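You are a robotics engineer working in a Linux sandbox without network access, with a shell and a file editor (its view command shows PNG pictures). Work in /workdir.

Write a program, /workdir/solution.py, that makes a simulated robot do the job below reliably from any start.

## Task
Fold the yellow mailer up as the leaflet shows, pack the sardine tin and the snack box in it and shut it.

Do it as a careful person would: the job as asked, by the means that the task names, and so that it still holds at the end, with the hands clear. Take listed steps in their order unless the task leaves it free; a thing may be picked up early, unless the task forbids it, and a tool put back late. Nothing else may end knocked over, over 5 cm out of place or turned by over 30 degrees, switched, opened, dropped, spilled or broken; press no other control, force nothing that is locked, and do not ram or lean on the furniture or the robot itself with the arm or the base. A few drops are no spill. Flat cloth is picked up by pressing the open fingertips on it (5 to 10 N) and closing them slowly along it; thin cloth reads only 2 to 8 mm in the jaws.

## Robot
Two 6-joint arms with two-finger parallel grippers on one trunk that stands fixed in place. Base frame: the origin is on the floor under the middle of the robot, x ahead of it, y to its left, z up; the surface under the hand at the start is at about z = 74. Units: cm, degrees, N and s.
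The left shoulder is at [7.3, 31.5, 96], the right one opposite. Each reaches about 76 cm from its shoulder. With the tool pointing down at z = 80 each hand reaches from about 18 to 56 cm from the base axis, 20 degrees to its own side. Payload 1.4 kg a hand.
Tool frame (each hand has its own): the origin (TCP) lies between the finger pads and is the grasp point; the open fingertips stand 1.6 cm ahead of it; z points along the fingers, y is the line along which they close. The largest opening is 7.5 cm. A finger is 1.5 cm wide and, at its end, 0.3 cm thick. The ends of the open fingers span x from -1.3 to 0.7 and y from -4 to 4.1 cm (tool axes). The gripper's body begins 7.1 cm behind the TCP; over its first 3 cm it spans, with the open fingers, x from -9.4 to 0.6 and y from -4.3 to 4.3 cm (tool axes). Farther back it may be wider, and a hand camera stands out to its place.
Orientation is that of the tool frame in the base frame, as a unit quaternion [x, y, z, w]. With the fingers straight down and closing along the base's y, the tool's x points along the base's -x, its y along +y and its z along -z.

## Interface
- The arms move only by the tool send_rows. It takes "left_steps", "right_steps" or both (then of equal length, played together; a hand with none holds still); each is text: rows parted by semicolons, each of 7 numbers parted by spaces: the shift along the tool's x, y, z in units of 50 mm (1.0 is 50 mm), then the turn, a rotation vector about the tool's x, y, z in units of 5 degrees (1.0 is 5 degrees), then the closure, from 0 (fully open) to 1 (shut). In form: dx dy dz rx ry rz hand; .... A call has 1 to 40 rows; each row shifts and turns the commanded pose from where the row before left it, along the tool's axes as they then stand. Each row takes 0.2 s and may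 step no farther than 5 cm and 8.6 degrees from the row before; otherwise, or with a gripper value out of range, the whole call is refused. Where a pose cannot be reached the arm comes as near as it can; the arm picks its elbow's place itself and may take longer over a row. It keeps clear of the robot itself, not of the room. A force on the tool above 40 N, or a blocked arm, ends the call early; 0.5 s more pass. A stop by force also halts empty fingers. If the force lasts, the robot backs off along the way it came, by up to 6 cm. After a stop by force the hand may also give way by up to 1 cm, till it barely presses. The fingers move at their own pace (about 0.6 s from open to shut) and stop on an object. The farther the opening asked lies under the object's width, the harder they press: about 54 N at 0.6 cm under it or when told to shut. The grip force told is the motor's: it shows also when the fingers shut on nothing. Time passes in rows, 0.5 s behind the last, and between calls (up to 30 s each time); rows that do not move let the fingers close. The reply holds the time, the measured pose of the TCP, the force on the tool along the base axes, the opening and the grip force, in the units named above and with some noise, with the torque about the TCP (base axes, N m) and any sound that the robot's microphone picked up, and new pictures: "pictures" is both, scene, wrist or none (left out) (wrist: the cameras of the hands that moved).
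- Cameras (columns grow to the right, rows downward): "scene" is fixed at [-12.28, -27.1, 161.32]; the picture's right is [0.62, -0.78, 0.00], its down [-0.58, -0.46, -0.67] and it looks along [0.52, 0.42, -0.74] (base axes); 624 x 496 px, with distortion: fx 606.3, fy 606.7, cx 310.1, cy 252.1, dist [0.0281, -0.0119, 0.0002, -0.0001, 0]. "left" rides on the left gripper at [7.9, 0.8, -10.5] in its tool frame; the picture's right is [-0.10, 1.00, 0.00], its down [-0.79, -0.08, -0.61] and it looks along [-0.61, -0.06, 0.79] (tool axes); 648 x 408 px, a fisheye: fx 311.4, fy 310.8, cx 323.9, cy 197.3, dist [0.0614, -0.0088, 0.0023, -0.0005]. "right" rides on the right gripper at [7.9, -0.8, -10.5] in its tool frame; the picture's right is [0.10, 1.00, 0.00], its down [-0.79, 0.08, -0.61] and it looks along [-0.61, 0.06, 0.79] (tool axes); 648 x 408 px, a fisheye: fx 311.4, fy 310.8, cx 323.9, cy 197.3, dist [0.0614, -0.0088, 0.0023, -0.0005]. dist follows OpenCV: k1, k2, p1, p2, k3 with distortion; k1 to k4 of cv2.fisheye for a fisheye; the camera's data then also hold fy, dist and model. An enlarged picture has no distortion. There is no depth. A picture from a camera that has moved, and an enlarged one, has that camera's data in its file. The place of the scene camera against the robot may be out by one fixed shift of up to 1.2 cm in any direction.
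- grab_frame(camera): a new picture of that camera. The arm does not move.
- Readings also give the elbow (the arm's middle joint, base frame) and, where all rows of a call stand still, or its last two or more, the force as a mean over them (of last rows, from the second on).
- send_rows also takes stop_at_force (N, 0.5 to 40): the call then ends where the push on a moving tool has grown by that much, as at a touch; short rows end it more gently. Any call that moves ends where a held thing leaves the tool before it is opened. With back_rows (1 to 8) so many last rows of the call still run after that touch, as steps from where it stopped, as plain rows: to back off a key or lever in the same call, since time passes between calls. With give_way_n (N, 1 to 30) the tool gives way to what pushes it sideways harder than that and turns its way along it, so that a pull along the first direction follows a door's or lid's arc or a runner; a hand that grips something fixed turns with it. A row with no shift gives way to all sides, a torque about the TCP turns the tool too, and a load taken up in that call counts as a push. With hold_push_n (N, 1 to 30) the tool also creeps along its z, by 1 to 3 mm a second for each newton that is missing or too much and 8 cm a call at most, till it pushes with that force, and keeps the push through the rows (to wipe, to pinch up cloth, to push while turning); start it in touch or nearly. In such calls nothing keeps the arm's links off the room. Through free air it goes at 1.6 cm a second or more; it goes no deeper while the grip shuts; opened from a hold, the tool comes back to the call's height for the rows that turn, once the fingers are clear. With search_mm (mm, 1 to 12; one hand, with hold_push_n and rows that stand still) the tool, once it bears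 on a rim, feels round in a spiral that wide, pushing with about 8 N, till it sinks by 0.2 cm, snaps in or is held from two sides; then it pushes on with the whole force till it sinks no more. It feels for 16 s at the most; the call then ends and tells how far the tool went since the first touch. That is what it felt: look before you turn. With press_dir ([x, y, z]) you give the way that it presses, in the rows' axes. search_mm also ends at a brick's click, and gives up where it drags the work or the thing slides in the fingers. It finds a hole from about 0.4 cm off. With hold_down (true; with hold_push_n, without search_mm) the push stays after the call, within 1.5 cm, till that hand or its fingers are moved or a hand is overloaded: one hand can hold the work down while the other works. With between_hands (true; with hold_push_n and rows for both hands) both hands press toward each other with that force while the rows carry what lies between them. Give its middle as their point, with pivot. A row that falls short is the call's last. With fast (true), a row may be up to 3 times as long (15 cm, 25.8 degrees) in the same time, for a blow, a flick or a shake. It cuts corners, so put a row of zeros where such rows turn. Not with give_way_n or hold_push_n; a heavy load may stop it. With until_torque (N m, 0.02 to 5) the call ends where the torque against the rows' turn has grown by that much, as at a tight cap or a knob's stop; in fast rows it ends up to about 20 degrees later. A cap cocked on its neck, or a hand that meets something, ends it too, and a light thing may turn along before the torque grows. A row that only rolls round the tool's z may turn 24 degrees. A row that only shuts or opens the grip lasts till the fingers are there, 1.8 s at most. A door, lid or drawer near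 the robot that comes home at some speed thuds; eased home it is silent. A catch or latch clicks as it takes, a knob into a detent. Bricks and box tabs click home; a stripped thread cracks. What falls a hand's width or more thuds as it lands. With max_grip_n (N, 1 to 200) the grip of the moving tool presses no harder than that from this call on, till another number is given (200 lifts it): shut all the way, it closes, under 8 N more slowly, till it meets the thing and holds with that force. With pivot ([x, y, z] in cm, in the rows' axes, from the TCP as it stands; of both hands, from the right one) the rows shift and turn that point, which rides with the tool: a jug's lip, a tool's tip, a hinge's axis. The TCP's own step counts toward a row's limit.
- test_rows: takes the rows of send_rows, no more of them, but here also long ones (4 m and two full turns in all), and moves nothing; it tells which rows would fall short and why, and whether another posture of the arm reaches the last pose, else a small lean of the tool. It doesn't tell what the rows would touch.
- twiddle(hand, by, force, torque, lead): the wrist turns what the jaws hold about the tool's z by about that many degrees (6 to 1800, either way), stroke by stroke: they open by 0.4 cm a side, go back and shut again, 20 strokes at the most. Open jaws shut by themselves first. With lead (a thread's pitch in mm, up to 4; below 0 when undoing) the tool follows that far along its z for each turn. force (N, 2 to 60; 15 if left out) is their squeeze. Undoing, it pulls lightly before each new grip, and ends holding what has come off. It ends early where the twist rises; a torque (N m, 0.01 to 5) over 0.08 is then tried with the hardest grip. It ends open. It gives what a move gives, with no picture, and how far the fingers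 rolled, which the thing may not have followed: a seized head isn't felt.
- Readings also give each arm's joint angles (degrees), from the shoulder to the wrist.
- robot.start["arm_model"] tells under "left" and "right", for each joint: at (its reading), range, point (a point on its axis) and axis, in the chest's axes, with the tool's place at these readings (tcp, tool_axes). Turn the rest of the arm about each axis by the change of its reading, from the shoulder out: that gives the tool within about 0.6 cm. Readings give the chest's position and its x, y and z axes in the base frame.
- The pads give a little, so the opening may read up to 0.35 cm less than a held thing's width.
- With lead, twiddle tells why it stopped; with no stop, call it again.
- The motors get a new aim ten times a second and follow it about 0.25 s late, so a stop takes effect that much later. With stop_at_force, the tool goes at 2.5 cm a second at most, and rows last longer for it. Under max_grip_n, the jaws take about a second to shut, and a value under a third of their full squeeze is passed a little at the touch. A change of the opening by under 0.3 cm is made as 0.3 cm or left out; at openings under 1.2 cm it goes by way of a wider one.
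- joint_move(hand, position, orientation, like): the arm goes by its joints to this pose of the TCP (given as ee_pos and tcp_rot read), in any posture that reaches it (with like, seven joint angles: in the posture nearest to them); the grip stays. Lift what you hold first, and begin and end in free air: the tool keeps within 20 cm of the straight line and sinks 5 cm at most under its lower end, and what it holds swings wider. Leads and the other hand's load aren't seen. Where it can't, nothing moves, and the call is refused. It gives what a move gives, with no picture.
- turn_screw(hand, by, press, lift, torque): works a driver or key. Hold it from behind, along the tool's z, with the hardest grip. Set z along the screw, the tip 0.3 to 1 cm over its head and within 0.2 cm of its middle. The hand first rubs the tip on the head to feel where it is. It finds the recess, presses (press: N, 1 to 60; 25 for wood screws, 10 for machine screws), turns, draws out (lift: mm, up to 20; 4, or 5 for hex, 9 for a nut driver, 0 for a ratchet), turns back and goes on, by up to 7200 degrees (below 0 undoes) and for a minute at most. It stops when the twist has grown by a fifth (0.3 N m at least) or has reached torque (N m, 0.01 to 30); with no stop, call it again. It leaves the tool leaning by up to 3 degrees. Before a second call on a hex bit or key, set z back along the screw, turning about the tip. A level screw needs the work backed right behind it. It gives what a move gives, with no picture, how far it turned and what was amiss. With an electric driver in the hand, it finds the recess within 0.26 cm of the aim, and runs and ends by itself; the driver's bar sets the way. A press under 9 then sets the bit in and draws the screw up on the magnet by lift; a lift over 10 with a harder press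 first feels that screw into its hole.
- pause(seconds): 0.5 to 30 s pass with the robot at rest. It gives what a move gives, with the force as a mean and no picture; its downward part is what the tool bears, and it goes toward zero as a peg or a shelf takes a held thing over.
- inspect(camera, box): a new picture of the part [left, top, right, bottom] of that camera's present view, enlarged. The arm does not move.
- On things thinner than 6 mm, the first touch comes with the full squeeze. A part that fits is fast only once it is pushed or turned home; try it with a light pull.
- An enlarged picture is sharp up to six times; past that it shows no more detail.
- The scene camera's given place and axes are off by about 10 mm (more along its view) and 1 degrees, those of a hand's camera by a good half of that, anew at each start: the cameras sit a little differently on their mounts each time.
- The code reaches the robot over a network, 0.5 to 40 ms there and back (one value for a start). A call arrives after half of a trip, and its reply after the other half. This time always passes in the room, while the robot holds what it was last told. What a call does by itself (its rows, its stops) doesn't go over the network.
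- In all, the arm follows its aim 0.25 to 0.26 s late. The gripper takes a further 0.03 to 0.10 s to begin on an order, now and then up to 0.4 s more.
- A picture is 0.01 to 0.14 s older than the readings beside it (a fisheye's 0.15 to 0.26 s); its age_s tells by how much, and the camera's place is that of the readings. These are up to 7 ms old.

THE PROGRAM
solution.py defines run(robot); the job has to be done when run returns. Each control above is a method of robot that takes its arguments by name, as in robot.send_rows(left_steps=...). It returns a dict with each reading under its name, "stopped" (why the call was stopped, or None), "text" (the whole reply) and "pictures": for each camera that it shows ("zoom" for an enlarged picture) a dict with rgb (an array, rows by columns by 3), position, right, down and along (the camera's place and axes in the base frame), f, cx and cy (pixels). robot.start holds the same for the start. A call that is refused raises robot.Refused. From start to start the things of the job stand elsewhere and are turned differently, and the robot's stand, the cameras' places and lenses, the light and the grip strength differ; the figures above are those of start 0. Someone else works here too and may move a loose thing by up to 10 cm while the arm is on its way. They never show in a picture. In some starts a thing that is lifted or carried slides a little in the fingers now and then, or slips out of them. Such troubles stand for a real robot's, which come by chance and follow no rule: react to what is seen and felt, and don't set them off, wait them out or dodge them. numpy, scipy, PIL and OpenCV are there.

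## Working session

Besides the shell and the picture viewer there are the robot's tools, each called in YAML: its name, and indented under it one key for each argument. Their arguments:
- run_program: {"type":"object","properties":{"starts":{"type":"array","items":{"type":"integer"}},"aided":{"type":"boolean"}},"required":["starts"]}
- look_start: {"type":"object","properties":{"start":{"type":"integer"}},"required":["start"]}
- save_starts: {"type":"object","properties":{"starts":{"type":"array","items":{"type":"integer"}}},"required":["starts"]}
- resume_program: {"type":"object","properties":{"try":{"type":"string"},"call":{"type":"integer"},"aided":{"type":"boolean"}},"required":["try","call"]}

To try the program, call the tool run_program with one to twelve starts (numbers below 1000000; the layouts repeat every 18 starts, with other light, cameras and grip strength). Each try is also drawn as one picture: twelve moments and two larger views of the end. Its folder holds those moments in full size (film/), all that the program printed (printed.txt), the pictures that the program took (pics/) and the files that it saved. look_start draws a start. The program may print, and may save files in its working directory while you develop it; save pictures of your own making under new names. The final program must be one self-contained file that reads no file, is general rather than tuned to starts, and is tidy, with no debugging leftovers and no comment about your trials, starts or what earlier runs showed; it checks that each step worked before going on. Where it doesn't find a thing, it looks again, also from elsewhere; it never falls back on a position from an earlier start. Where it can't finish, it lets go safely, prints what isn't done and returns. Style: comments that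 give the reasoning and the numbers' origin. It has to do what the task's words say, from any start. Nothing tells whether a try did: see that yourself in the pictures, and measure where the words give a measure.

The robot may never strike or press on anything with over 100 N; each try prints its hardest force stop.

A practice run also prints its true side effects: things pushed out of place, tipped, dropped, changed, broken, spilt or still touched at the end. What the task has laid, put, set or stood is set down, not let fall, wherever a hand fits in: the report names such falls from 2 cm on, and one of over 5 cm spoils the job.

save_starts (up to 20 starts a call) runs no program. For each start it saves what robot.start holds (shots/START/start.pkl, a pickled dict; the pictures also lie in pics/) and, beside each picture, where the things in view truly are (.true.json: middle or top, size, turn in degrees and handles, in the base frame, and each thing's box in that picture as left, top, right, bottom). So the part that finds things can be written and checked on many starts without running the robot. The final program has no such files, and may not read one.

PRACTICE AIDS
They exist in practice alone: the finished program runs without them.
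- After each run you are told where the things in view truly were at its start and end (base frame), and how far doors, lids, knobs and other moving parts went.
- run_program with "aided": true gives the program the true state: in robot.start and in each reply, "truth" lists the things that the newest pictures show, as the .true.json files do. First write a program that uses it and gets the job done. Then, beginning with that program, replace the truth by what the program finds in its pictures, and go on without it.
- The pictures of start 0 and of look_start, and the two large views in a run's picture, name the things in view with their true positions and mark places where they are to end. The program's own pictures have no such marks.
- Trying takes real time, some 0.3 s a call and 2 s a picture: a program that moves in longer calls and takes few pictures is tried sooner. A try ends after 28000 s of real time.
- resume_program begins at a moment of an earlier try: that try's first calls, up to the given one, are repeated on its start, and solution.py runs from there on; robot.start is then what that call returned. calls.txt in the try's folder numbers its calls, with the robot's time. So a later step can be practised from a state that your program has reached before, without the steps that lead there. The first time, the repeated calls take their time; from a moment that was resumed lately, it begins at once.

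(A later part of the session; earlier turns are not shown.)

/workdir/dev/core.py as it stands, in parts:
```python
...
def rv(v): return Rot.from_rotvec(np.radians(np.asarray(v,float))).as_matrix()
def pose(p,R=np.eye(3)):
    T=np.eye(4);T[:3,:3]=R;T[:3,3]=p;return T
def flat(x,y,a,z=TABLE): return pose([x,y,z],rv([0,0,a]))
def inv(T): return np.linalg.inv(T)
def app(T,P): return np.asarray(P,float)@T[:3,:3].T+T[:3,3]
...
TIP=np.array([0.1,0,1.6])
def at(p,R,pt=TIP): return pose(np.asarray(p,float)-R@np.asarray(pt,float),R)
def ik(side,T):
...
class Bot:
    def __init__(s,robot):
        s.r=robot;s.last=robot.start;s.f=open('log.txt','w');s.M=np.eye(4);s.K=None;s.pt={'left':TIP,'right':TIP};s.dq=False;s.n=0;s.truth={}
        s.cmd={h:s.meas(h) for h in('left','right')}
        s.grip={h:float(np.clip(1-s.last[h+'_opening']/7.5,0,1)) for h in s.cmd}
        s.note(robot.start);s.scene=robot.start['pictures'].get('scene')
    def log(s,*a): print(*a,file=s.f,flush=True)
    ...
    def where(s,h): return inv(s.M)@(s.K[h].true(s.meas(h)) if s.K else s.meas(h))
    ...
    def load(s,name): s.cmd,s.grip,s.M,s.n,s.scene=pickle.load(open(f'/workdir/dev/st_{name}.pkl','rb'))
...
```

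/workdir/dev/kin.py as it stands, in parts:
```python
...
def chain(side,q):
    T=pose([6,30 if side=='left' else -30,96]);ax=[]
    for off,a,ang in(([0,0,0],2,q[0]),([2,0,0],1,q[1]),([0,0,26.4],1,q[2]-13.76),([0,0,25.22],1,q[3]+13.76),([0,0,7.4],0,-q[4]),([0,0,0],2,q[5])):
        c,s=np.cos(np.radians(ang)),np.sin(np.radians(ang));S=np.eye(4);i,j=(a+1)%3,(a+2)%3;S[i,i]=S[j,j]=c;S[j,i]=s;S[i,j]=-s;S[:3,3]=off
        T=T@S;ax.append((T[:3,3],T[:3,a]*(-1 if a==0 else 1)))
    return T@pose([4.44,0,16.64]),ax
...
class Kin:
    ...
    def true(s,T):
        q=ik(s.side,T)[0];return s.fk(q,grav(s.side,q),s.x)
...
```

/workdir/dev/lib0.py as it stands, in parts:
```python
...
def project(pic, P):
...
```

```bash
cd /workdir && cat dev/vis.py dev/kin.py dev/lib0.py dev/last.sh solution.py
```

```text
import numpy as np, cv2
from scipy.ndimage import map_coordinates
from scipy.optimize import least_squares
from scipy.spatial.transform import Rotation as Rot
from lib0 import project
HALF=[(-11.31,0),(-11.45,.55),(-11.85,.95),(-12.4,1.1),(-12.4,10.05),(-12.19,10.05),(-11.96,13.25),(-10.6,15.71),(-6.85,15.71),(-6.47,15.35),(-6.47,10.05),
(-6.3,10.9),(-6.3,16.66),(-5.87,16.7),(-5.85,17.3),(-5.55,23.37),(-4.5,23.37),(-2,23.37),(2,23.37),(4.5,23.37),(5.59,23.37),(5.89,17.3),(5.87,16.7),(6.3,16.66),(6.3,10.9),
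(6.47,10.05),(6.47,15.35),(6.85,15.71),(10.66,15.71),(12.04,13.25),(12.25,10.05),(12.44,10.05),(12.44,9.25),(12.7,9.25),(12.9,10.15),(13.29,11.03),(13.99,11.91),(15.04,12.86),(16.49,13.85),(17.8,14.59),(21.88,14.59),(23.74,9.28),(24.45,9.26),(24.45,8.76),(28.0,8.75),(28.75,8.57),(29.49,8.09),(29.93,7.4),(30.12,6.65),(30.12,0)]
def samples(half=HALF,d=0.6):
    P=[];N=[];I=[]
    for i,(a,b) in enumerate(zip(half,half[1:])):
        a=np.array(a);b=np.array(b);L=np.linalg.norm(b-a)
        if L<0.55: continue
        n=np.array([-(b-a)[1],(b-a)[0]])/L
        for t in np.linspace(0,1,max(1,int(L/d))+2)[1:-1]:
            p=a+t*(b-a)
            if 6<abs(p[0])<6.6 and 10<p[1]<15.9: continue
            if p[1]>23.4 and 1.8<abs(p[0])<4.7: continue
            for s in(1,-1): P.append([p[0],s*p[1],.3]);N.append([n[0],s*n[1],0]);I.append(i)
    return np.array(P),np.array(N),np.array(I)
def campose(p):
    T=np.eye(4);T[:3,:3]=Rot.from_matrix(np.array([p['right'],p['down'],p['along']]).T).as_matrix();T[:3,3]=p['position'];return T
def withpose(p,T): return dict(p,position=T[:3,3],right=T[:3,0],down=T[:3,1],along=T[:3,2])
def twist(x):
    T=np.eye(4);T[:3,:3]=Rot.from_rotvec(x[3:]).as_matrix();T[:3,3]=x[:3];return T
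def edges(pic,C,P,N,reach):
    p=withpose(pic,C);rgb=pic['rgb'].astype(np.float32);Y=cv2.GaussianBlur(rgb[...,0]-rgb[...,2],(0,0),0.7)
    u=project(p,P);n=project(p,P+0.05*N)-u;tg=project(p,P+0.05*np.cross(N,[0,0,1]))-u
    m=np.c_[-tg[:,1],tg[:,0]];m*=np.sign((m*n).sum(1))[:,None];n=m/np.linalg.norm(m,axis=1)[:,None]
    s=np.arange(-reach-4,reach+4.01,.5);q=u[:,None]+s[None,:,None]*n[:,None]
    v=map_coordinates(Y,[q[...,1],q[...,0]],order=1,cval=np.nan);G=map_coordinates(rgb[...,1],[q[...,1],q[...,0]],order=1,cval=0)
    g=np.nan_to_num(v[:,6:-10]-v[:,10:-6],nan=-1);g=g*(G[:,16:]>0.42*G[:,:-16])*(v[:,:-16]>50)*(v[:,16:]<0.3*v[:,:-16])
    k=np.clip(g.argmax(1),1,g.shape[1]-2);i=np.arange(len(P));a,b,c=g[i,k-1],g[i,k],g[i,k+1]
    ok=(b>22)&(a>0)&(c>0)&(b>=a)&(b>=c)&((P-C[:3,3])@C[:3,2]>0)
    t=s[8:-8][k]+0.25*(a-c)/np.where(ok,a-2*b+c-1e-6,1)
    return u+t[:,None]*n,n,ok
def fitcam(pic,C,reaches=(30,15,6,3),S=samples()):
    P,N,_=S
    for reach in reaches:
        e,n,ok=edges(pic,C,P,N,reach)
        f=lambda x:np.r_[((project(withpose(pic,C@twist(x)),P[ok])-e[ok])*n[ok]).sum(1),x*[.3,.3,.3,5,5,5]]
        o=least_squares(f,np.zeros(6),loss='cauchy',f_scale=max(.5,reach/6));C=C@twist(o.x)
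    r=o.fun[:-6]
    return C,int(ok.sum()),float(np.median(np.abs(r))),(e,n,ok,r)
from core import *
from vis import *
SAG=np.array([0,.09,.08,.83,1.5,.7])
def chain(side,q):
    T=pose([6,30 if side=='left' else -30,96]);ax=[]
    for off,a,ang in(([0,0,0],2,q[0]),([2,0,0],1,q[1]),([0,0,26.4],1,q[2]-13.76),([0,0,25.22],1,q[3]+13.76),([0,0,7.4],0,-q[4]),([0,0,0],2,q[5])):
        c,s=np.cos(np.radians(ang)),np.sin(np.radians(ang));S=np.eye(4);i,j=(a+1)%3,(a+2)%3;S[i,i]=S[j,j]=c;S[j,i]=s;S[i,j]=-s;S[:3,3]=off
        T=T@S;ax.append((T[:3,3],T[:3,a]*(-1 if a==0 else 1)))
    return T@pose([4.44,0,16.64]),ax
def grav(side,q):
    T,ax=chain(side,q);ms=[(1,(ax[1][0]+ax[2][0])/2,1.2),(2,(ax[2][0]+ax[3][0])/2,.9),(3,(ax[3][0]+ax[4][0])/2,.45),(5,app(T,[-4,0,-11]),.8)]
    return np.array([sum(m*((c-o)[1]*a[0]-(c-o)[0]*a[1]) for k,c,m in ms if k>=j) for j,(o,a) in enumerate(ax)])*-.098
def tw(x): return pose(x[:3],rv(x[3:]))
def untw(T): return np.r_[T[:3,3],Rot.from_matrix(T[:3,:3]).as_rotvec(degrees=True)]
PRIOR0=np.r_[np.zeros(6),np.zeros(6),[0,0,0,0,-1.4,0],SAG]
PRIORS=np.r_[[1.5]*6,[.5]*3,[.9]*3,[.5]*3,[.7]*3,[1e-3,.03,.04,.15,.3,.3]]
class Kin:
    def __init__(s,side,X): s.side=side;s.X=X;s.x=PRIOR0.copy();s.B=pose([6,30 if side=='left' else -30,92])
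    def fk(s,q,g,x): return s.B@tw(x[12:18])@inv(s.B)@chain(s.side,q+x[:6]+x[18:]*(g-[0,11,6,0,0,0]))[0]
    def true(s,T):
        q=ik(s.side,T)[0];return s.fk(q,grav(s.side,q),s.x)
    def read(s,W):
        T=W
        for i in range(3): T=T@inv(s.true(T))@W
        return T
    def mount(s,x=None): return s.X@tw((s.x if x is None else x)[6:12])
    def cam(s,T): return s.true(T)@s.mount()
def fingertips(pics,X,opening):
    g=np.percentile([p['rgb'][...,1] for p in pics],75,axis=0).astype(np.float32);out=[]
    for sg in(1,-1):
        P=np.array([.65,sg*(opening/2+.1),1.55]);u=project(withpose(pics[0],X),P).round().astype(int)
        w=cv2.resize(g[u[1]-32:u[1]+40,u[0]-34:u[0]+34],None,fx=6,fy=6,interpolation=cv2.INTER_LINEAR)
        lo,hi=np.percentile(w[-40:],15),np.median(w[:60]);n,L=cv2.connectedComponents((w<(lo+hi)/2).astype(np.uint8))
        m=L==np.bincount(L[-1][L[-1]>0]).argmax();y=np.where(m.any(1))[0][0];x=np.where(m[y:y+12])[1].mean()
        out.append((P,np.array([u[0]-34+(x+.5)/6-.5,u[1]-32+y/6-.5])))
    return out
def calibrate(K,obs,tips,pic,Ms,fixM=False):
    """obs: (hand, read pose, camera pose in the blank frame, set)"""
    H=list(K);pre=[]
    for h,T,C,k in obs: q=ik(h,T)[0];pre.append((q,grav(h,q)))
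    def res(z):
        xs={h:z[24*i:24*i+24] for i,h in enumerate(H)};m=z[24*len(H):].reshape(-1,3);r=[]
        MM=[M@flat(*a,0) for M,a in zip(Ms,m)];mt={h:K[h].mount(xs[h]) for h in H}
        for (h,T,C,k),(q,g) in zip(obs,pre):
            d=untw(inv(K[h].fk(q,g,xs[h]))@MM[k]@C@inv(mt[h]));r.append(d/[.06,.06,.06,.15,.15,.15])
        for h in H:
            r.append((xs[h]-PRIOR0)/PRIORS)
            for P,u in tips.get(h,[]): r.append((project(withpose(pic[h],mt[h]),P)-u)/.4)
        r.append(m.ravel()*(1000 if fixM else .1))
        return np.concatenate(r)
    o=least_squares(res,np.r_[np.concatenate([K[h].x for h in H]),np.zeros(3*len(Ms))],loss='soft_l1',f_scale=3,max_nfev=12)
    for i,h in enumerate(H): K[h].x=o.x[24*i:24*i+24]
    return [M@flat(*a,0) for M,a in zip(Ms,o.x[24*len(H):].reshape(-1,3))],o.fun
if __name__=='__main__':
    import sys,glob,time
    np.set_printoptions(suppress=True,linewidth=200,precision=2)
    for d in sys.argv[1:]:
        D=pickle.load(open(d+'/fit.pkl','rb'));M=np.load(d+'/M.npy');K={};tips={};pic={}
        for h in('left','right'):
            L=[pickle.load(open(f,'rb')) for f in sorted(glob.glob(d+f'/s*_{h[0]}.pkl'))]
            X=inv(L[0][1])@campose(L[0][0]);K[h]=Kin(h,X);tips[h]=fingertips([l[0] for l in L[::2]],X,L[0][2][h+'_opening']);pic[h]=L[0][0]
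        obs=[(h,T,inv(M)@C,0) for h,T,C0,C,n,e,_ in D if n>70 and e<.3]
        t=time.time();_,f=calibrate(K,obs,tips,pic,[M],True);r=f[:6*len(obs)].reshape(-1,6);print(time.time()-t,r.std(0))
        for h in K: print(h,K[h].x)
        print(f[6*len(obs):][24:28],f[6*len(obs):][52:56])
        pickle.dump({h:(K[h].X,K[h].x) for h in K},open('/workdir/dev/cal_'+d.split('start')[1]+'.pkl','wb'))
import numpy as np, cv2
def project(pic, P):
    P=np.asarray(P,float); d=P-pic['position']
    x,y,z=d@np.asarray(pic['right']),d@np.asarray(pic['down']),d@np.asarray(pic['along'])
    k=pic.get('dist'); fy=pic.get('fy',pic['f'])
    if pic.get('model')=='fisheye':
        r=np.hypot(x,y)+1e-9; t=np.arctan2(r,z); t2=t*t
        s=t*(1+t2*(k[0]+t2*(k[1]+t2*(k[2]+t2*k[3]))))/r
        a,b=x*s,y*s
    else:
        a,b=x/z,y/z
        if k is not None:
            r2=a*a+b*b; s=1+r2*(k[0]+r2*(k[1]+r2*k[4]))
            a,b=a*s+2*k[2]*a*b+k[3]*(r2+2*a*a),b*s+k[2]*(r2+2*b*b)+2*k[3]*a*b
    return np.stack([pic['f']*a+pic['cx'],fy*b+pic['cy']],-1)
#!/bin/bash
# last.sh [cols width]: log + montage of last run
rm -f /tmp/v.png; d=$(ls -d /workdir/runs/* | tail -1); echo $d; cat $d/log.txt; cd $d; ls s[0-9]*.png >/dev/null 2>&1 && /workdir/dev/mont.py /tmp/v.png ${1:-3} ${2:-500} s[0-9]*.png
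import sys,importlib,traceback
sys.path.insert(0,'/workdir/dev')
def run(robot):
    import exp; importlib.reload(exp)
    try: exp.run(robot)
    except Exception: open('log.txt','a').write(traceback.format_exc()[-900:])
```

View /workdir/start0/pics/000_scene.png

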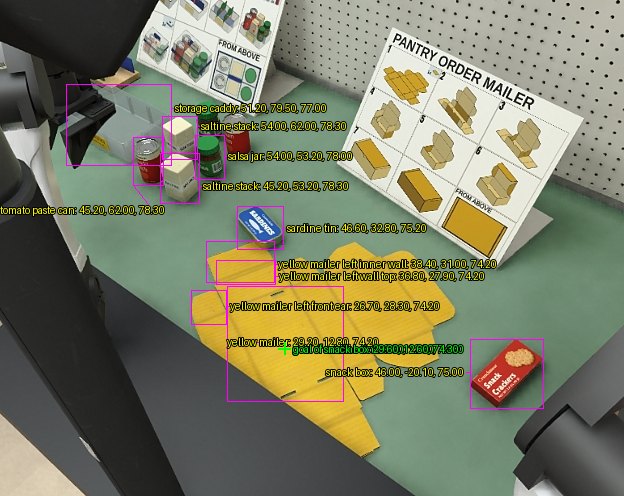

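```bash
cd /workdir/dev && cat > top.py <<'E'
import pickle,numpy as np,cv2,json
from lib0 import project
T=[]
for n in range(18):
    s=pickle.load(open(f'/workdir/shots/{n}/start.pkl','rb'));p=s['pictures']['scene']
    k=2.6;xs=np.arange(90,5,-1/k);ys=np.arange(62,-62,-1/k)
    P=np.stack([*np.meshgrid(xs,ys,indexing='ij'),np.full((len(xs),len(ys)),74.)],-1);u=project(p,P).astype(np.float32)
    im=cv2.remap(p['rgb'],u[...,0],u[...,1],cv2.INTER_LINEAR)[:,:,::-1].copy()
    for x in(20,40,60,80): cv2.line(im,(0,int((90-x)*k)),(im.shape[1],int((90-x)*k)),(255,255,255),1)
    for y in(-40,-20,0,20,40): cv2.line(im,(int((62-y)*k),0),(int((62-y)*k),im.shape[0]),(255,255,255),1)
    cv2.putText(im,str(n),(3,20),0,.7,(255,0,255),2);T.append(im)
T+=[T[0]*0]*2
cv2.imwrite('/tmp/v.png',np.vstack([np.hstack(T[i:i+5]) for i in range(0,20,5)]))
E
python3 top.py; python3 - <<'E'
import json,glob
f=glob.glob('/workdir/shots/15/pics/*scene*true.json')[0]
d=json.load(open(f))
print(str(d)[:2500])
E
```

```text
{'time_s': 0.0, 'things': [{'name': 'yellow mailer', 'centre': [41.2, 0.2, 74.1], 'size': [20.6, 12.3, 0.3], 'yaw': -81.0, 'tilt': 0, 'foot_top_z': [74.0, 74.3], 'box': [214, 259, 318, 372]}, {'name': 'sardine tin', 'centre': [54.1, 31.5, 75.0], 'size': [10.4, 5.6, 2.0], 'yaw': -29.0, 'tilt': 0, 'foot_top_z': [74.0, 76.0], 'box': [265, 161, 314, 191]}, {'name': 'yellow mailer inside', 'top': [41.6, 0.2, 74.3], 'size': [16.2, 9.6], 'yaw': -81.0}, {'name': 'snack box', 'centre': [59.5, -28.3, 75.0], 'size': [11.5, 5.2, 2.0], 'yaw': 142.0, 'tilt': 0, 'foot_top_z': [74.0, 76.0], 'box': [375, 402, 454, 464]}, {'name': 'saltine stack', 'centre': [50.2, 48.2, 78.3], 'size': [4.9, 4.9, 8.6], 'yaw': -83.0, 'tilt': 0, 'foot_top_z': [74.0, 82.6], 'box': [240, 94, 269, 139]}, {'name': 'tomato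 paste can', 'centre': [50.2, 57.0, 78.3], 'size': [5.2, 5.2, 8.6], 'yaw': -83.0, 'tilt': 0, 'foot_top_z': [74.0, 82.6], 'box': [233, 70, 258, 113]}, {'name': 'saltine stack', 'centre': [59.0, 57.0, 78.3], 'size': [4.9, 4.9, 8.6], 'yaw': -97.0, 'tilt': 0, 'foot_top_z': [74.0, 82.6], 'box': [271, 65, 294, 108]}, {'name': 'salsa jar', 'centre': [59.0, 48.2, 78.0], 'size': [5.2, 5.2, 8.0], 'yaw': -97.0, 'tilt': 0, 'foot_top_z': [74.0, 82.0], 'box': [280, 91, 303, 131]}, {'name': 'drying sachet pack', 'centre': [54.2, -51.0, 79.2], 'size': [4.6, 2.2, 10.4], 'yaw': -83.0, 'tilt': 0, 'foot_top_z': [74.0, 84.4]}, {'name': 'storage caddy', 'centre': [56.2, 74.5, 77.0], 'size': [20.4, 13.7, 6.0], 'yaw': -90.0, 'tilt': 0, 'foot_top_z': [74.0, 80.0], 'box': [221, 14, 291, 85]}, {'name': 'yellow mailer left inner wall', 'centre': [38.1, 20.4, 74.1], 'handles': [[37.7, 22.7, 74.1]], 'moves': 'turns', 'axis': [0.99, 0.15, 0.0], 'pivot': [38.6, 17.3, 74.1], 'now': 0.0, 'shut_open': [90.0, 0.0], 'box': [196, 213, 259, 252]}, {'name': 'tomato paste can', 'centre': [67.8, 48.2, 78.3], 'size': [5.2, 5.2, 8.6], 'yaw': -97.0, 'tilt': 0, 'foot_top_z': [74.0, 82.6], 'box': [317, 82, 341, 125]}, {'name': 'salsa jar', 'centre': [67.8, 57.0, 78.0], 'size': [5.2, 5.2, 8.0], 'yaw': -83.0, 'tilt': 0, 'foot_top_z': [74.0, 82.0], 'box': [307, 61, 329, 100]}, {'name': 'yellow mailer right inner wall', 'centre': [44.4, -20.0, 74.1], 'handles': [[44.7, -22.3, 74.1]], 'moves': 'turns', 'axis': [-0.99, -0.15, 0.0], 'pivot': [43.9, -16.9, 74.1], 'now': 0.0, 'shut_open': [90.0, 0.0], 'box': [270, 380, 348, 440]}, {'name': 'yellow mailer left wall top', 'centre': [38.6, 17.0, 74.1], 'moves': 'turns', 'axis': [0.99, 0.1
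```

View /tmp/v.png

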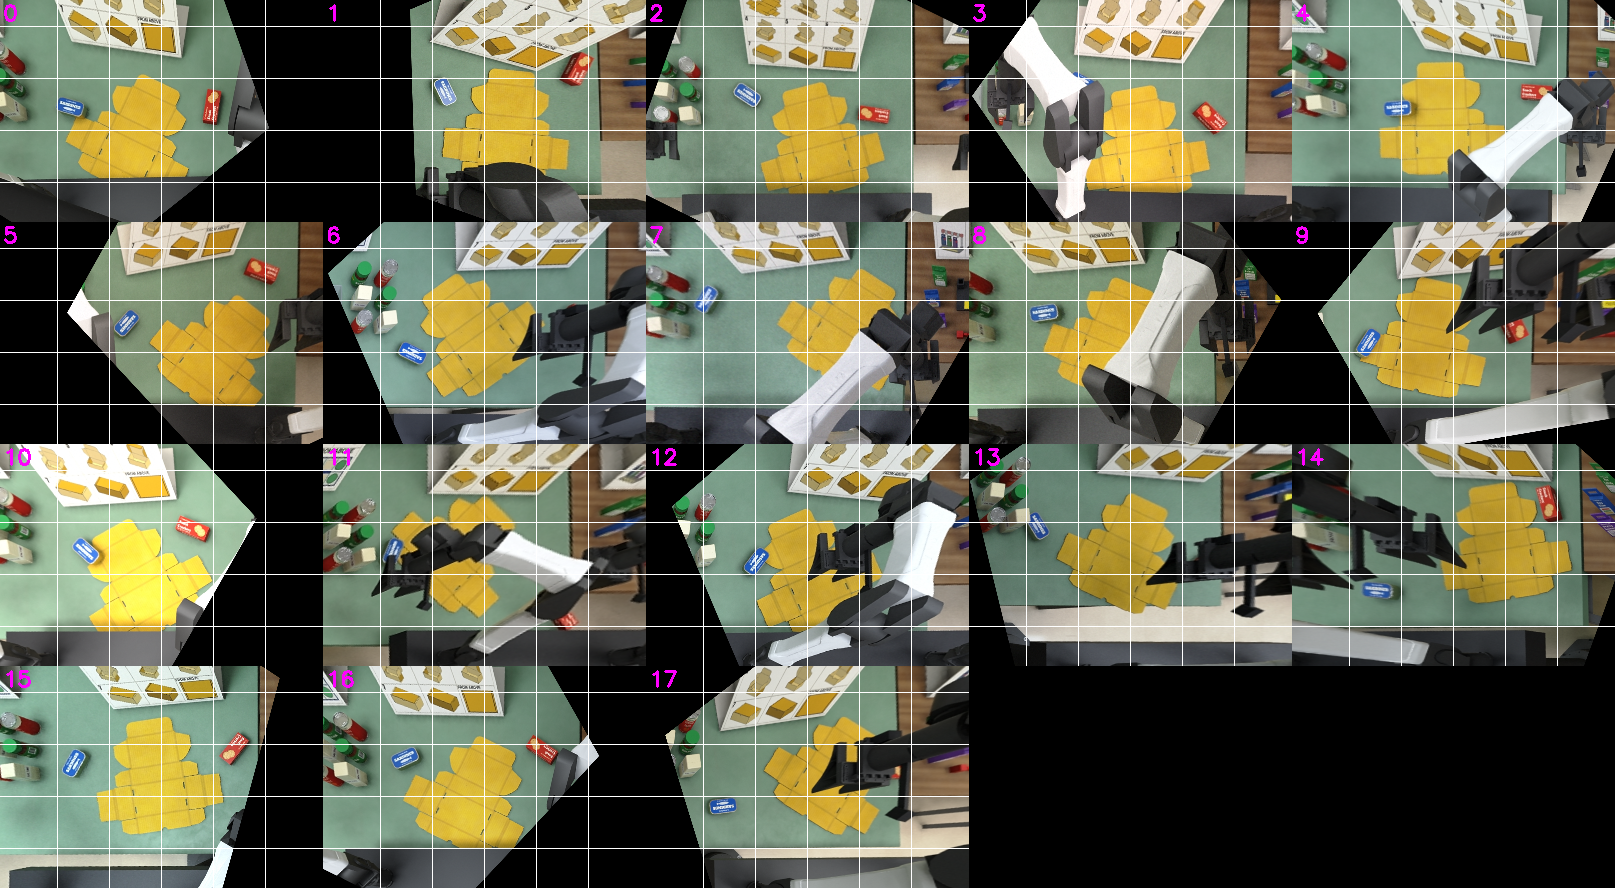

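```bash
cd /workdir && python3 - <<'E'
import json,glob
seen={}
for f in glob.glob('/workdir/shots/*/pics/*true.json'):
    for t in json.load(open(f))['things']:
        if 'mailer' in t['name'] or 'leaflet' in t['name'].lower() or 'goal' in t['name']: seen.setdefault(t['name'],(f[15:17],{k:v for k,v in t.items() if k not in('name','box','moves','axis')}))
for k,v in sorted(seen.items()): print(k,v)
E
cat dev/exp.py; ls runs; ls runs/029_start15; tail -5 runs/029_start15/printed.txt | cut -c1-300
```

```text
yellow mailer ('3/', {'centre': [28.6, -4.1, 74.1], 'size': [20.6, 12.3, 0.3], 'yaw': -79.0, 'tilt': 0, 'foot_top_z': [74.0, 74.3]})
yellow mailer back wall ('5/', {'centre': [40.8, -22.5, 74.1], 'pivot': [38.3, -20.6, 74.1], 'now': -0.0, 'shut_open': [90.0, 0.0]})
yellow mailer front wall ('5/', {'centre': [25.9, -11.4, 74.1], 'pivot': [28.4, -13.3, 74.1], 'now': 0.0, 'shut_open': [90.0, 0.0]})
yellow mailer inside ('3/', {'top': [28.9, -4.1, 74.3], 'size': [16.2, 9.6], 'yaw': -79.0})
yellow mailer left back ear ('17', {'centre': [56.9, 0.2, 74.1], 'handles': [[57.7, 2.2, 74.1]], 'pivot': [55.6, -2.3, 74.1], 'now': 0.0, 'shut_open': [90.0, 0.0]})
yellow mailer left front ear ('8/', {'centre': [31.5, 24.0, 74.1], 'handles': [[32.7, 25.9, 74.1]], 'pivot': [30.3, 21.6, 74.1], 'now': -0.0, 'shut_open': [90.0, 0.0]})
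yellow mailer left inner wall ('8/', {'centre': [42.9, 27.7, 74.1], 'handles': [[43.7, 29.9, 74.1]], 'pivot': [41.7, 24.8, 74.1], 'now': 0.0, 'shut_open': [90.0, 0.0]})
yellow mailer left lid wing ('6/', {'centre': [50.1, 23.4, 74.1], 'handles': [[49.8, 26.0, 74.1]], 'pivot': [51.3, 21.4, 74.1], 'now': 0.0, 'shut_open': [90.0, 0.0]})
yellow mailer left outer wall ('17', {'centre': [49.6, 5.8, 74.1], 'pivot': [47.8, 3.1, 74.1], 'now': 0.0, 'shut_open': [90.0, 0.0]})
yellow mailer left wall top ('17', {'centre': [51.4, 8.7, 74.1], 'pivot': [51.2, 8.4, 74.1], 'now': 0.0, 'shut_open': [90.0, 0.0]})
yellow mailer lid ('5/', {'centre': [48.1, -28.0, 74.1], 'pivot': [43.3, -24.4, 74.1], 'now': -0.0, 'shut_open': [90.0, 0.0]})
yellow mailer right back ear ('5/', {'centre': [33.1, -32.7, 74.1], 'handles': [[31.5, -34.2, 74.1]], 'pivot': [34.9, -30.6, 74.1], 'now': 0.0, 'shut_open': [90.0, 0.0]})
yellow mailer right front ear ('3/', {'centre': [22.1, -18.4, 74.1], 'handles': [[22.9, -20.5, 74.1]], 'pivot': [21.3, -15.8, 74.1], 'now': -0.0, 'shut_open': [90.0, 0.0]})
yellow mailer right inner wall ('3/', {'centre': [32.5, -24.2, 74.1], 'handles': [[33.0, -26.4, 74.1]], 'pivot': [31.9, -21.1, 74.1], 'now': 0.0, 'shut_open': [90.0, 0.0]})
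yellow mailer right lid wing ('5/', {'centre': [41.3, -37.3, 74.1], 'handles': [[41.0, -39.9, 74.1]], 'pivot': [42.5, -35.3, 74.1], 'now': 0.0, 'shut_open': [90.0, 0.0]})
yellow mailer right outer wall ('5/', {'centre': [25.3, -27.8, 74.1], 'pivot': [27.2, -25.3, 74.1], 'now': 0.0, 'shut_open': [90.0, 0.0]})
yellow mailer right wall top ('3/', {'centre': [31.9, -20.8, 74.1], 'pivot': [31.8, -20.4, 74.1], 'now': 0.0, 'shut_open': [90.0, 0.0]})
yellow mailer tuck flap ('12', {'centre': [58.7, 9.5, 74.1], 'handles': [[60.5, 10.2, 74.1]], 'pivot': [56.1, 8.3, 74.1], 'now': -0.0, 'shut_open': [90.0, 0.0]})
from core import *
def run(robot):
    b=Bot(robot);b.load('b');b.loadcal(15);b.M=flat(41.7,-1.,12.6);b.n=33
    y=-3
    P=lambda t,r,n=.15:np.array([-6.15-r*np.cos(np.radians(t))-n*np.sin(np.radians(t)),y,.15+r*np.sin(np.radians(t))-n*np.cos(np.radians(t))])
    O=lambda t,r,a,o,d=(0,0,0):(at(P(t,r)+d,ori(90,(a,-10)),[.1,o/2,1.6]),o)
    b.pt['right']=[.1,3.75,1.6]
    b.go(right=[O(125,3.8,25,1.5,(1,0,-.3)),O(130,4.2,10,4,(2.5,0,-.5)),O(135,4.4,-5,7.5,(3,0,-.8))],turn=3,step=1,tag='open')
    for t,w in((140,0),(155,0),(155,20),(170,0),(185,0),(185,20)):
        b.go(right=[O(u,4.4,-8,7.5,(2.5,0,-1.5)) for u in (t-15,t)],step=1,tag=f'to {t}')
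        if w: b.call('pause',seconds=w);b.show('pause',[])
        if t==185 and not w: b.snap('end',(-5,0,3),20)
        b.go(right=[O(u,4.4,-8,7.5) for u in (140,120,100,80,60)],step=2,tag='off')
        if t<185 or not w: b.go(right=[O(80,4.4,-8,7.5),O(100,4.4,-8,7.5,(1.5,0,0)),O(120,4.4,-8,7.5,(2.5,0,-1))],step=2,tag='on')
    b.call('pause',seconds=20);b.show('pause',[])
    b.snap('end',(-5,0,3),20);b.save('c')
002_start0
003_start9
004_start15
005_start15
006_start15
007_start1
007_start15
008_start9
009_start2
010_start17
011_start9
012_start1
012_start15
013_start1
014_start15
015_start15
016_start15
017_start15
018_start15
019_start15
020_start15
021_start15
022_start15
023_start15
024_start15
025_start15
026_start15
027_start15
028_start15
029_start15
calls.txt
film
film.png
log.txt
pics
printed.txt
s049_end.png
s056_end.png
solution.py
```

```bash
cd /workdir/dev && cat > box.py <<'E'
from core import *
# name: parent, hinge point, outward direction, outline (flat mailer frame)
def _both(h): return h+[(x,-y) for x,y in h[::-1] if y]
PAN={'floor':(None,(0,0),(1,0),_both([(-6.15,10.32),(6.15,10.32)])),
 'front':('floor',(-6.15,0),(-1,0),_both([(-11.31,0),(-11.45,.55),(-11.85,.95),(-12.4,1.1),(-12.4,10.03),(-6.15,10.03)])),
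 'back':('floor',(6.15,0),(1,0),_both([(6.15,10.03),(12.44,10.03)])),
 'lid':('back',(12.44,0),(1,0),_both([(12.44,9.23),(24.36,9.23)])),
 'tuck':('lid',(24.36,0),(1,0),_both([(24.36,8.76),(28.0,8.75),(28.75,8.57),(29.49,8.09),(29.93,7.4),(30.12,6.65)]))}
for s,c in((1,'L'),(-1,'R')):
    for n,p,y,o in(('fe','front',10.,[(-12.19,10),(-11.96,13.25),(-10.6,15.71),(-6.85,15.71),(-6.47,15.35),(-6.47,10)]),
      ('be','back',10.,[(6.47,10),(6.47,15.35),(6.85,15.71),(10.66,15.71),(12.04,13.25),(12.25,10)]),
      ('out','floor',10.32,[(-6.3,10.32),(-6.3,16.63),(6.3,16.63),(6.3,10.32)]),
      ('top','out'+c,16.63,[(-5.87,16.63),(-5.87,17.31),(5.87,17.31),(5.87,16.63)]),
      ('in','top'+c,17.31,[(-5.87,17.31),(-5.57,23.37),(5.57,23.37),(5.87,17.31)]),
      ('wing','lid',9.21,[(12.7,9.21),(12.9,10.15),(13.29,11.03),(13.99,11.91),(15.04,12.86),(16.49,13.85),(17.8,14.59),(21.88,14.59),(23.74,9.21)])):
        PAN[n+c]=(p,({'fe':-6.15,'be':6.15,'wing':12.44}.get(n,0),s*y),(0,s),[(a,s*b) for a,b in o])
HINGE={n:pose([*h,.15],rv([0,0,np.degrees(np.arctan2(d[1],d[0]))])) for n,(p,h,d,o) in PAN.items()}
def fold(A):
    """flat -> folded transform of each panel"""
    F={}
    for n,(p,*_) in PAN.items(): F[n]=np.eye(4) if p is None else F[p]@HINGE[n]@pose([0,0,0],rv([0,-A.get(n,0),0]))@inv(HINGE[n])
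    return F
def handpts(o,d=.45):
    P=[]
    for h in np.arange(0,8.7,d):
        xb=np.interp(h,[0,2.7,4.3,5.4,6.3,8.6],[-.45,-2.6,-4.6,-6.5,-9.3,-9.4]);t=np.interp(h,[0,3,6.5,8.5],[.25,.7,2.4,2.4])
        for x in np.linspace(xb,.7,int((.7-xb)/d)+2):
            for s in(1,-1):
                P+=[(x,s*o/2,1.6-h,s),(x,s*(o/2+t),1.6-h,s)]
    for x in np.arange(-9.4,.7,d*1.5):
        for y in np.arange(-4.3,4.4,d*1.5): P+=[(x,y,1.6-8.6,0),(x,y,1.6-10.3,0)]
    for h in np.arange(10.3,22,1):
        for a in np.arange(0,6.28,.35): P.append((-4.44+3.1*np.cos(a),3.1*np.sin(a),1.6-h,0))
    for t in np.linspace(0,1,10): P+=[(t*8,y,1.6-11-t*3,2) for y in(-.6,.6)]
    for x in(7,8.4,9.8):
        for y in(-1.6,0,1.6):
            for h in(11.9,13.4,15): P.append((x,y,1.6-h,2))
    return np.array(P)
def pandist(n,Q):
    o=np.array(PAN[n][3],float);a=o;e=np.roll(o,-1,0)-o;d=Q[:,None,:2]-a
    t=np.clip((d*e).sum(2)/((e*e).sum(1)+1e-9),0,1);D=np.linalg.norm(d-t[...,None]*e,axis=2).min(1)
    cr=((a[:,1]>Q[:,None,1])!=(a[:,1]+e[:,1]>Q[:,None,1]))&(d[...,0]<e[:,0]*d[...,1]/np.where(e[:,1]==0,1e-9,e[:,1]))
    D[cr.sum(1)%2==1]=0
    return np.hypot(D,np.maximum(np.abs(Q[:,2]-.15)-.15,0))
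def clear(T,o,A,B=np.eye(4),skip=(),lim=1.0):
    """T: tool in the table frame; B: floor in the table frame"""
    H=handpts(o);P=app(T,H[:,:3]);F=fold(A);out={}
    def note(n,d):
        i=d.argmin()
        if d[i]<lim: out[n]=f"{d[i]:.1f}@{'bc+-'[[0,2,1,-1].index(H[i,3])]}h{1.6-H[i,2]:.0f}x{H[i,0]:.0f}"
    note('table',P[:,2])
    for n in PAN:
        Q=app(inv(B@F[n]),P);d=pandist(n,Q)
        if n in skip: d[np.abs(H[:,3])==1]=9
        note(n,d)
    return out
def draw(items,eye=(-50,-40,45),look=(0,0,6),f=620,size=(400,330)):
    eye=np.array(eye,float);z=np.array(look)-eye;z/=np.linalg.norm(z);x=np.cross(z,[0,0,1]);x/=np.linalg.norm(x)
    c=dict(position=eye,along=z,right=x,down=np.cross(z,x),f=f,cx=size[0]/2,cy=size[1]/2);im=np.full((size[1],size[0],3),235,np.uint8);L=[]
    for it in items:
        if isinstance(it[0],dict):
            F=fold(it[0]);B=it[1] if len(it)>1 else np.eye(4)
            for n in PAN: P=app(B@F[n],[(*p,.15) for p in PAN[n][3]]);L.append((np.linalg.norm(P.mean(0)-eye)+(20 if P[:,2].max()<.5 else 0),P,1))
        else:
            for p in app(it[0],handpts(it[1],.6)[:,:3]): L.append((np.linalg.norm(p-eye),p,0))
    for d,P,k in sorted(L,key=lambda t:-t[0]):
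        u=project(c,P).round().astype(np.int32)
        if k: cv2.fillPoly(im,[u],(60,200,240));cv2.polylines(im,[u],True,(0,70,110),1,cv2.LINE_AA)
        else: cv2.circle(im,tuple(map(int,u)),1,(60,60,60),-1)
    return im
def grasp(tip,dirn,cam,pt=TIP):
    """tool with its tip at `tip`, wrist in direction dirn, camera side toward cam"""
    z=-np.array(dirn,float);z/=np.linalg.norm(z);x=np.array(cam,float)-z*(z@cam);x/=np.linalg.norm(x)
    return at(tip,np.c_[x,np.cross(z,x),z],pt)
def body(side,T):
    """least x of the hand and wrist below z=97 (the trunk stands at x<15)"""
    from kin import chain
    q,m=ik(side,T);_,ax=chain(side,q);P=np.r_[app(T,handpts(4,1.5)[:,:3]),[ax[4][0]-[3.5,0,3.5],ax[3][0]-[3.5,0,3.5]]]
    P=P[(P[:,2]<95)&(np.abs(P[:,1])<34)];return P[:,0].min() if len(P) else 99
sind=lambda a:np.sin(np.radians(a));cosd=lambda a:np.cos(np.radians(a))
E
cat > p1.py <<'E'
from box import *
np.set_printoptions(suppress=True,linewidth=200,precision=1)
def ear(w,al,th,ep,r=3.3,y=11.6):
    s=1 if w=='back' else -1;n=w[0]+'eR';A={w:th,n:ep}
    G=grasp([s*(6.15+r),-y,.15],[s*sind(al),-cosd(al),0],[-s*cosd(al),-sind(al),0])
    return fold(A)[n]@G,A,n
for w in('back','front'):
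  for al in(25,32,40):
    print(w,al)
    K=[(0,45),(30,35),(60,20),(90,5),(120,0),(142,-3)]
    for th,ep in K:
        T,A,n=ear(w,al,th,ep);print('  ',th,clear(T,.3,A,skip=(n,w),lim=1.5))
    for h in(15,0,-15,-30,-45):
        print('  h',h,' | '.join(' '.join(f"{min(ik('right',flat(x,y,h)@ear(w,al,*k)[0])[1] for k in K):4.0f}/{min(body('right',flat(x,y,h)@ear(w,al,*k)[0]) for k in K[::2]):2.0f}" for x in(30,35,40,45,50)) for y in(-8,0,8)))
E
python3 p1.py
```

```text
back 25
   0 {'table': '0.8@-h6x-9', 'wingR': '0.5@-h6x-9'}
   30 {'wingR': '0.0@-h6x-9'}
   60 {'wingR': '0.3@-h5x-6'}
   90 {'table': '-0.3@ch12x10', 'wingR': '0.0@-h6x-9'}
   120 {'table': '-1.1@ch12x10', 'wingR': '0.0@+h5x-6'}
   142 {'table': '-0.7@ch12x10', 'outR': '1.3@+h0x1', 'wingR': '0.0@+h5x-6'}
  h 15  -49/29  -67/34 -117/39 -167/44 -217/49 |  -28/29  -77/34 -126/39 -175/44 -225/49 |  -48/27  -96/33 -144/38 -192/43 -241/49
  h 0   -8/25  -17/29  -59/33 -109/38 -158/43 |  -10/20  -10/25  -58/30 -108/35 -158/41 |  -14/19  -16/24  -66/29 -116/35 -165/40
  h -15  -36/14  -14/19    2/23  -38/28  -87/33 |  -54/12  -29/17  -11/22  -27/27  -78/32 |  -33/13  -19/18   -7/22  -27/27  -77/32
  h -30 -150/ 6  -66/11  -38/16  -18/21   -4/26 |  -67/ 7  -50/11  -31/16  -15/21   -2/26 |  -28/ 9  -23/13  -14/17   -4/21    5/26
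  h -45 -156/ 2  -79/ 6  -56/10  -35/15  -18/20 |  -46/ 5  -35/ 8  -29/12  -18/16   -8/21 |   -3/ 6   -4/ 9   -4/13    0/17    6/22
back 32
   0 {'table': '-0.2@-h6x-9', 'wingR': '0.0@-h6x-8'}
   30 {'wingR': '0.0@-h5x-6'}
   60 {'wingR': '0.0@bh9x-9'}
   90 {'wingR': '0.0@-h4x-4'}
   120 {'table': '0.5@ch12x10', 'wingR': '0.0@-h4x-4'}
   142 {'table': '0.4@ch12x10', 'outR': '1.3@+h0x1', 'wingR': '0.0@+h4x-4'}
  h 15  -40/28  -90/33 -140/38 -189/43 -239/48 |  -54/28 -103/33 -151/38 -200/43 -249/48 |  -77/26 -125/31 -172/37 -220/42 -268/47
  h 0   -8/22  -35/27  -85/31 -135/36 -185/41 |  -14/19  -37/24  -87/29 -137/35 -186/40 |  -10/19  -49/24  -98/29 -147/34 -196/39
  h -15  -52/13  -21/18  -19/23  -68/28 -117/33 |  -50/12  -25/17  -10/22  -60/27 -110/32 |  -22/13  -11/18  -11/22  -61/27 -111/32
  h -30 -153/ 6  -63/11  -34/16  -13/21  -37/26 |  -49/ 8  -36/12  -21/16   -7/21  -20/26 |  -10/ 9   -8/13   -2/17    5/22  -14/27
  h -45 -151/ 3  -60/ 7  -41/11  -23/16   -8/21 |   -7/ 5  -12/ 9  -11/13   -4/17    4/22 |    7/ 6   14/10   13/14   14/18   18/23
back 40
   0 {'table': '-1.4@bh9x-9', 'lid': '1.0@+h6x-9', 'wingR': '0.0@-h5x-6'}
   30 {'lid': '1.0@+h6x-9', 'wingR': '0.0@-h4x-4'}
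   60 {'lid': '1.1@+h6x-9', 'wingR': '0.0@-h6x-9'}
   90 {'lid': '1.1@+h6x-9', 'wingR': '0.0@-h4x-4'}
   120 {'lid': '1.2@+h6x-9', 'wingR': '0.0@-h4x-4'}
   142 {'lid': '1.1@-h6x-9', 'outR': '1.4@+h0x1', 'wingR': '0.0@+h4x-4'}
  h 15  -65/28 -114/33 -163/38 -212/43 -261/48 |  -82/26 -130/31 -178/36 -226/41 -274/46 | -108/25 -154/30 -201/35 -248/40 -295/46
  h 0  -28/20  -62/25 -112/30 -162/35 -211/40 |  -23/18  -68/24 -117/29 -167/34 -216/39 |  -35/19  -83/24 -132/28 -180/33 -229/38
  h -15  -61/12  -24/18  -50/23  -99/28 -149/33 |  -37/12  -17/17  -45/22  -95/27 -145/32 |   -7/14   -4/18  -49/23  -99/27 -149/32
  h -30 -164/ 7  -51/12  -24/17  -25/22  -73/27 |  -20/ 9  -16/13   -6/17   -9/22  -59/27 |   13/10   10/14   13/18   -3/23  -53/27
  h -45  -31/ 5  -27/ 8  -18/13   -6/18    5/22 |   -1/ 7    7/10   11/14   13/18   18/23 |   13/ 7   20/11   29/15   31/19   31/24
front 25
   0 {'table': '0.8@+h6x-9'}
   30 {}
   60 {}
   90 {'table': '-0.3@ch12x10'}
   120 {'table': '-1.1@ch12x10'}
   142 {'table': '-0.7@ch12x10', 'outR': '1.3@-h0x1', 'inR': '1.1@bh9x0'}
  h 15  -54/11  -54/16  -57/21  -59/26  -94/31 |  -34/ 7  -39/13  -43/18  -46/23  -92/28 |   -9/ 8  -16/12  -23/17  -48/22  -98/27
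  h 0 -124/ 1  -44/ 6  -37/11  -37/16  -38/21 |  -57/ 4  -33/ 6  -10/11  -16/15  -20/20 |    2/ 4    4/ 8    2/12   -4/16   -8/21
  h -15  -86/-0 -163/ 3  -44/ 6  -11/10   -9/15 |  -10/-0   -3/ 4    1/ 8    9/12    4/16 |    2/-0   11/ 5   18/ 9   17/13   12/17
  h -30 -130/-3  -44/ 2   -6/ 6    3/ 9   13/13 |  -48/-3  -15/ 2    5/ 6   14/10   23/14 |  -22/-3   -5/ 2   10/ 7   21/11   30/15
  h -45 -147/-5  -76/ 0  -26/ 5   -1/10   13/14 |  -65/-5  -39/ 0  -18/ 5   -2/10   12/14 |  -35/-5  -23/ 0  -10/ 5    1/10   12/15
front 32
   0 {'table': '-0.2@+h6x-9'}
   30 {}
   60 {}
   90 {}
   120 {'table': '0.5@ch12x10'}
   142 {'table': '0.4@ch12x10', 'outR': '1.3@-h0x1'}
  h 15  -57/ 9  -61/13  -58/17  -61/22  -99/27 |  -60/ 5  -30/10  -35/15  -51/20 -100/25 |  -23/ 7  -11/11  -25/15  -61/20 -110/25
  h 0 -124/ 0 -154/ 3  -31/ 8  -29/13  -32/18 |  -46/ 3  -42/ 5  -21/ 9  -11/14  -23/18 |    4/ 3    0/ 7    5/10   -0/15  -19/19
  h -15  -86/-2  -50/ 3  -47/ 5  -24/ 9   -4/14 |   -8/-2   -2/ 3    2/ 7    5/11    7/15 |    7/-2   13/ 3   20/ 8   20/12   14/16
  h -30  -95/-4  -13/ 1   -4/ 5    4/ 9   12/13 |   -7/-4    0/ 1    8/ 6   16/10   23/14 |   -1/-4   14/ 1   21/ 6   29/10   30/14
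  h -45 -137/-5  -20/ 0   -3/ 5    7/10   16/14 |  -44/-5  -17/ 0    3/ 5   17/10   27/14 |  -21/-5   -8/ 0    4/ 5   16/10   27/15
front 40
   0 {'table': '-1.3@+h6x-9'}
   30 {}
   60 {}
   90 {}
   120 {}
   142 {'outR': '1.4@-h0x1'}
  h 15  -55/ 6  -61/ 9  -54/14  -55/18 -105/23 | -159/ 3  -45/ 7  -33/12  -60/17 -110/22 |  -32/ 5  -21/ 9  -27/13  -75/18 -124/22
  h 0 -140/ 1 -146/ 2  -57/ 6  -26/11  -42/16 |  -29/ 1  -42/ 5  -31/ 8  -15/12  -40/16 |    6/ 1   -0/ 6   -0/ 9   -2/13  -44/17
  h -15 -104/-3  -31/ 2  -40/ 5  -30/ 8  -14/13 |   -4/-3    2/ 2    5/ 6    3/10    7/14 |   12/-3   17/ 2   23/ 7   22/11   16/15
  h -30  -14/-5   -8/-0    0/ 5    7/ 9   12/12 |   -1/-5    6/-0   13/ 5   20/ 9   24/13 |   15/-5   20/-0   28/ 5   30/10   29/14
  h -45  -12/-5   -6/-0    3/ 5   13/10   21/14 |  -14/-5    7/-0   15/ 5   23/10   33/15 |   -3/-5   10/-0   22/ 5   31/10   33/15
```

```bash
cd /workdir/dev
cat > p2.py <<'E'
from box import *
np.set_printoptions(suppress=True,linewidth=200,precision=1)
def ear(al,th,r=3.0,y=11.3):
    A={'back':th}
    G=grasp([6.15+r,-y,.15],[sind(al),-cosd(al),0],[-cosd(al),-sind(al),0])
    return fold(A)['back']@G,A
def front(la,th,r=3.,y=-3):
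    A={'front':th};G=grasp([-6.15-r,y,.15],[-cosd(la),-sind(la),0],[sind(la),-cosd(la),0])
    return fold(A)['front']@G,A
def scan(Ts,hs,xs,ys):
    for h in hs:
        print('  h%4d'%h,' | '.join(' '.join(f"{max(-99,min(ik('right',flat(x,y,h)@T)[1] for T in Ts)):3.0f}/{min(body('right',flat(x,y,h)@T) for T in Ts[:1]+Ts[-1:]):2.0f}" for x in xs) for y in ys))
if __name__=='__main__':
  for al in(40,50):
    print('ear',al,clear(ear(al,142)[0],.3,{'back':142,'front':83},skip=('beR','back','wingR','lid'),lim=2),clear(ear(al,40)[0],5,{'back':40,'front':83},skip=('beR','back','wingR','lid'),lim=2))
    scan([ear(al,t)[0] for t in(40,60,90,120,142)],(-15,-30,-45,-60),(35,40,45,50),(-8,0,8))
  for la in(0,15,30):
    print('front',la)
    scan([front(la,t)[0] for t in(45,90,120,142)],(0,-15,-30,-45,-60),(30,35,40,45),(-10,0,10))
E
python3 p2.py
```

```text
ear 40 {'table': '0.9@ch12x10', 'floor': '1.7@+h0x0', 'front': '0.6@+h6x-9', 'feR': '0.0@bh9x-6', 'outR': '1.1@+h0x1', 'topR': '2.0@+h6x1', 'wingR': '0.0@bh10x-8'} {'table': '-0.3@-h0x1', 'wingR': '0.0@bh10x-8'}
  h -15 -31/11 -15/16 -42/21 -92/26 | -22/12  -6/17 -28/22 -78/26 |  -3/13   5/18 -19/22 -70/27
  h -30 -54/ 7 -28/12 -10/17  -8/22 | -20/ 9 -10/13   0/18  10/22 |   7/10   9/14  14/19  21/23
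  h -45 -30/ 7 -22/10 -10/14   1/19 |   8/ 8   8/12  10/16  15/20 |  21/ 9  29/12  29/17  30/21
  h -60  -5/ 7   6/10  13/14  15/18 |   5/ 8  14/11  24/15  35/19 |   0/ 8  15/12  27/16  34/20
ear 50 {'table': '1.4@+h0x1', 'floor': '1.7@+h0x-0', 'front': '0.5@+h7x-8', 'lid': '0.3@bh9x-9', 'feR': '0.0@bh9x-6', 'outR': '1.1@+h0x1', 'wingR': '0.0@bh10x-8'} {'table': '-0.3@-h0x1', 'lid': '0.3@bh9x-9', 'wingR': '0.0@bh10x-8'}
  h -15 -24/11 -26/16 -61/21 -99/26 |  -5/12 -17/17 -54/22 -99/26 |  14/14  -6/18 -55/22 -99/27
  h -30 -26/ 9  -9/13   0/18 -31/22 |   8/10  11/14  17/19 -14/23 |  28/11  28/15  27/20  -5/24
  h -45   2/ 8   9/12  13/16  20/21 |  17/ 9  24/13  28/17  28/22 |  30/10  32/14  31/18  30/23
  h -60   5/ 9  15/13  23/17  29/21 |  14/ 9  24/14  31/18  33/22 |  21/ 9  27/14  28/19  31/23
front 0
  h   0   1/ 5 -12/10 -33/14 -62/18 | -13/ 5 -30/10 -65/14 -99/19 | -52/ 5 -88/10 -99/15 -99/19
  h -15   9/ 6  -4/11 -30/16 -49/20 |   2/ 6 -24/11 -44/16 -88/21 | -21/ 6 -59/11 -99/16 -99/21
  h -30  20/ 6   8/11  -8/16 -28/21 |  21/ 6   5/11 -18/16 -60/21 | -14/ 6 -21/11 -63/16 -99/21
  h -45  29/ 7  24/12  11/17 -13/22 |   4/ 7   4/12   2/17 -23/22 | -70/ 7 -78/12 -89/17 -99/22
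  h -60  13/ 9  13/14  11/19   6/24 | -22/ 9 -32/14 -49/19 -70/24 | -99/ 9 -99/14 -99/19 -99/24
front 15
  h   0   7/ 4  -4/ 8 -26/12 -47/16 |   4/ 4 -15/ 9 -37/13 -82/17 | -16/ 4 -48/ 9 -88/14 -99/18
  h -15  20/ 4   9/ 9  -6/13 -26/17 |  24/ 4   9/ 9 -18/14 -49/18 |  22/ 4  -6/ 9 -47/14 -91/19
  h -30  36/ 5  26/10  13/15  -4/19 |  35/ 5  34/10  19/15  -8/20 |  31/ 5  34/10   4/15 -42/20
  h -45  35/ 6  36/11  36/16  24/21 |  28/ 6  34/11  34/16  35/21 | -19/ 6 -21/11 -27/16 -38/21
  h -60  29/ 7  34/12  35/17  34/22 |   3/ 7   4/12   1/17 -13/22 | -77/ 7 -84/12 -94/17 -99/22
front 30
  h   0  -8/ 4  -4/ 7 -11/11 -30/16 |  15/ 5   6/ 9 -21/13 -51/17 |  22/ 5  -4/ 9 -44/13 -89/18
  h -15   7/ 3   8/ 7  10/11  -8/15 |  31/ 3  31/ 8  18/12 -10/16 |  30/ 3  30/ 8  16/13 -32/17
  h -30  20/ 3  24/ 8  26/12  23/16 |  31/ 3  30/ 8  30/13  30/17 |  35/ 3  33/ 8  32/13  31/18
  h -45  23/ 5  30/10  30/15  30/19 |  36/ 5  35/10  34/15  33/20 |  32/ 5  36/10  37/15  35/20
  h -60  19/ 6  30/11  35/16  34/21 |  27/ 6  34/11  36/16  36/21 | -31/ 6 -32/11 -36/16 -45/21
```

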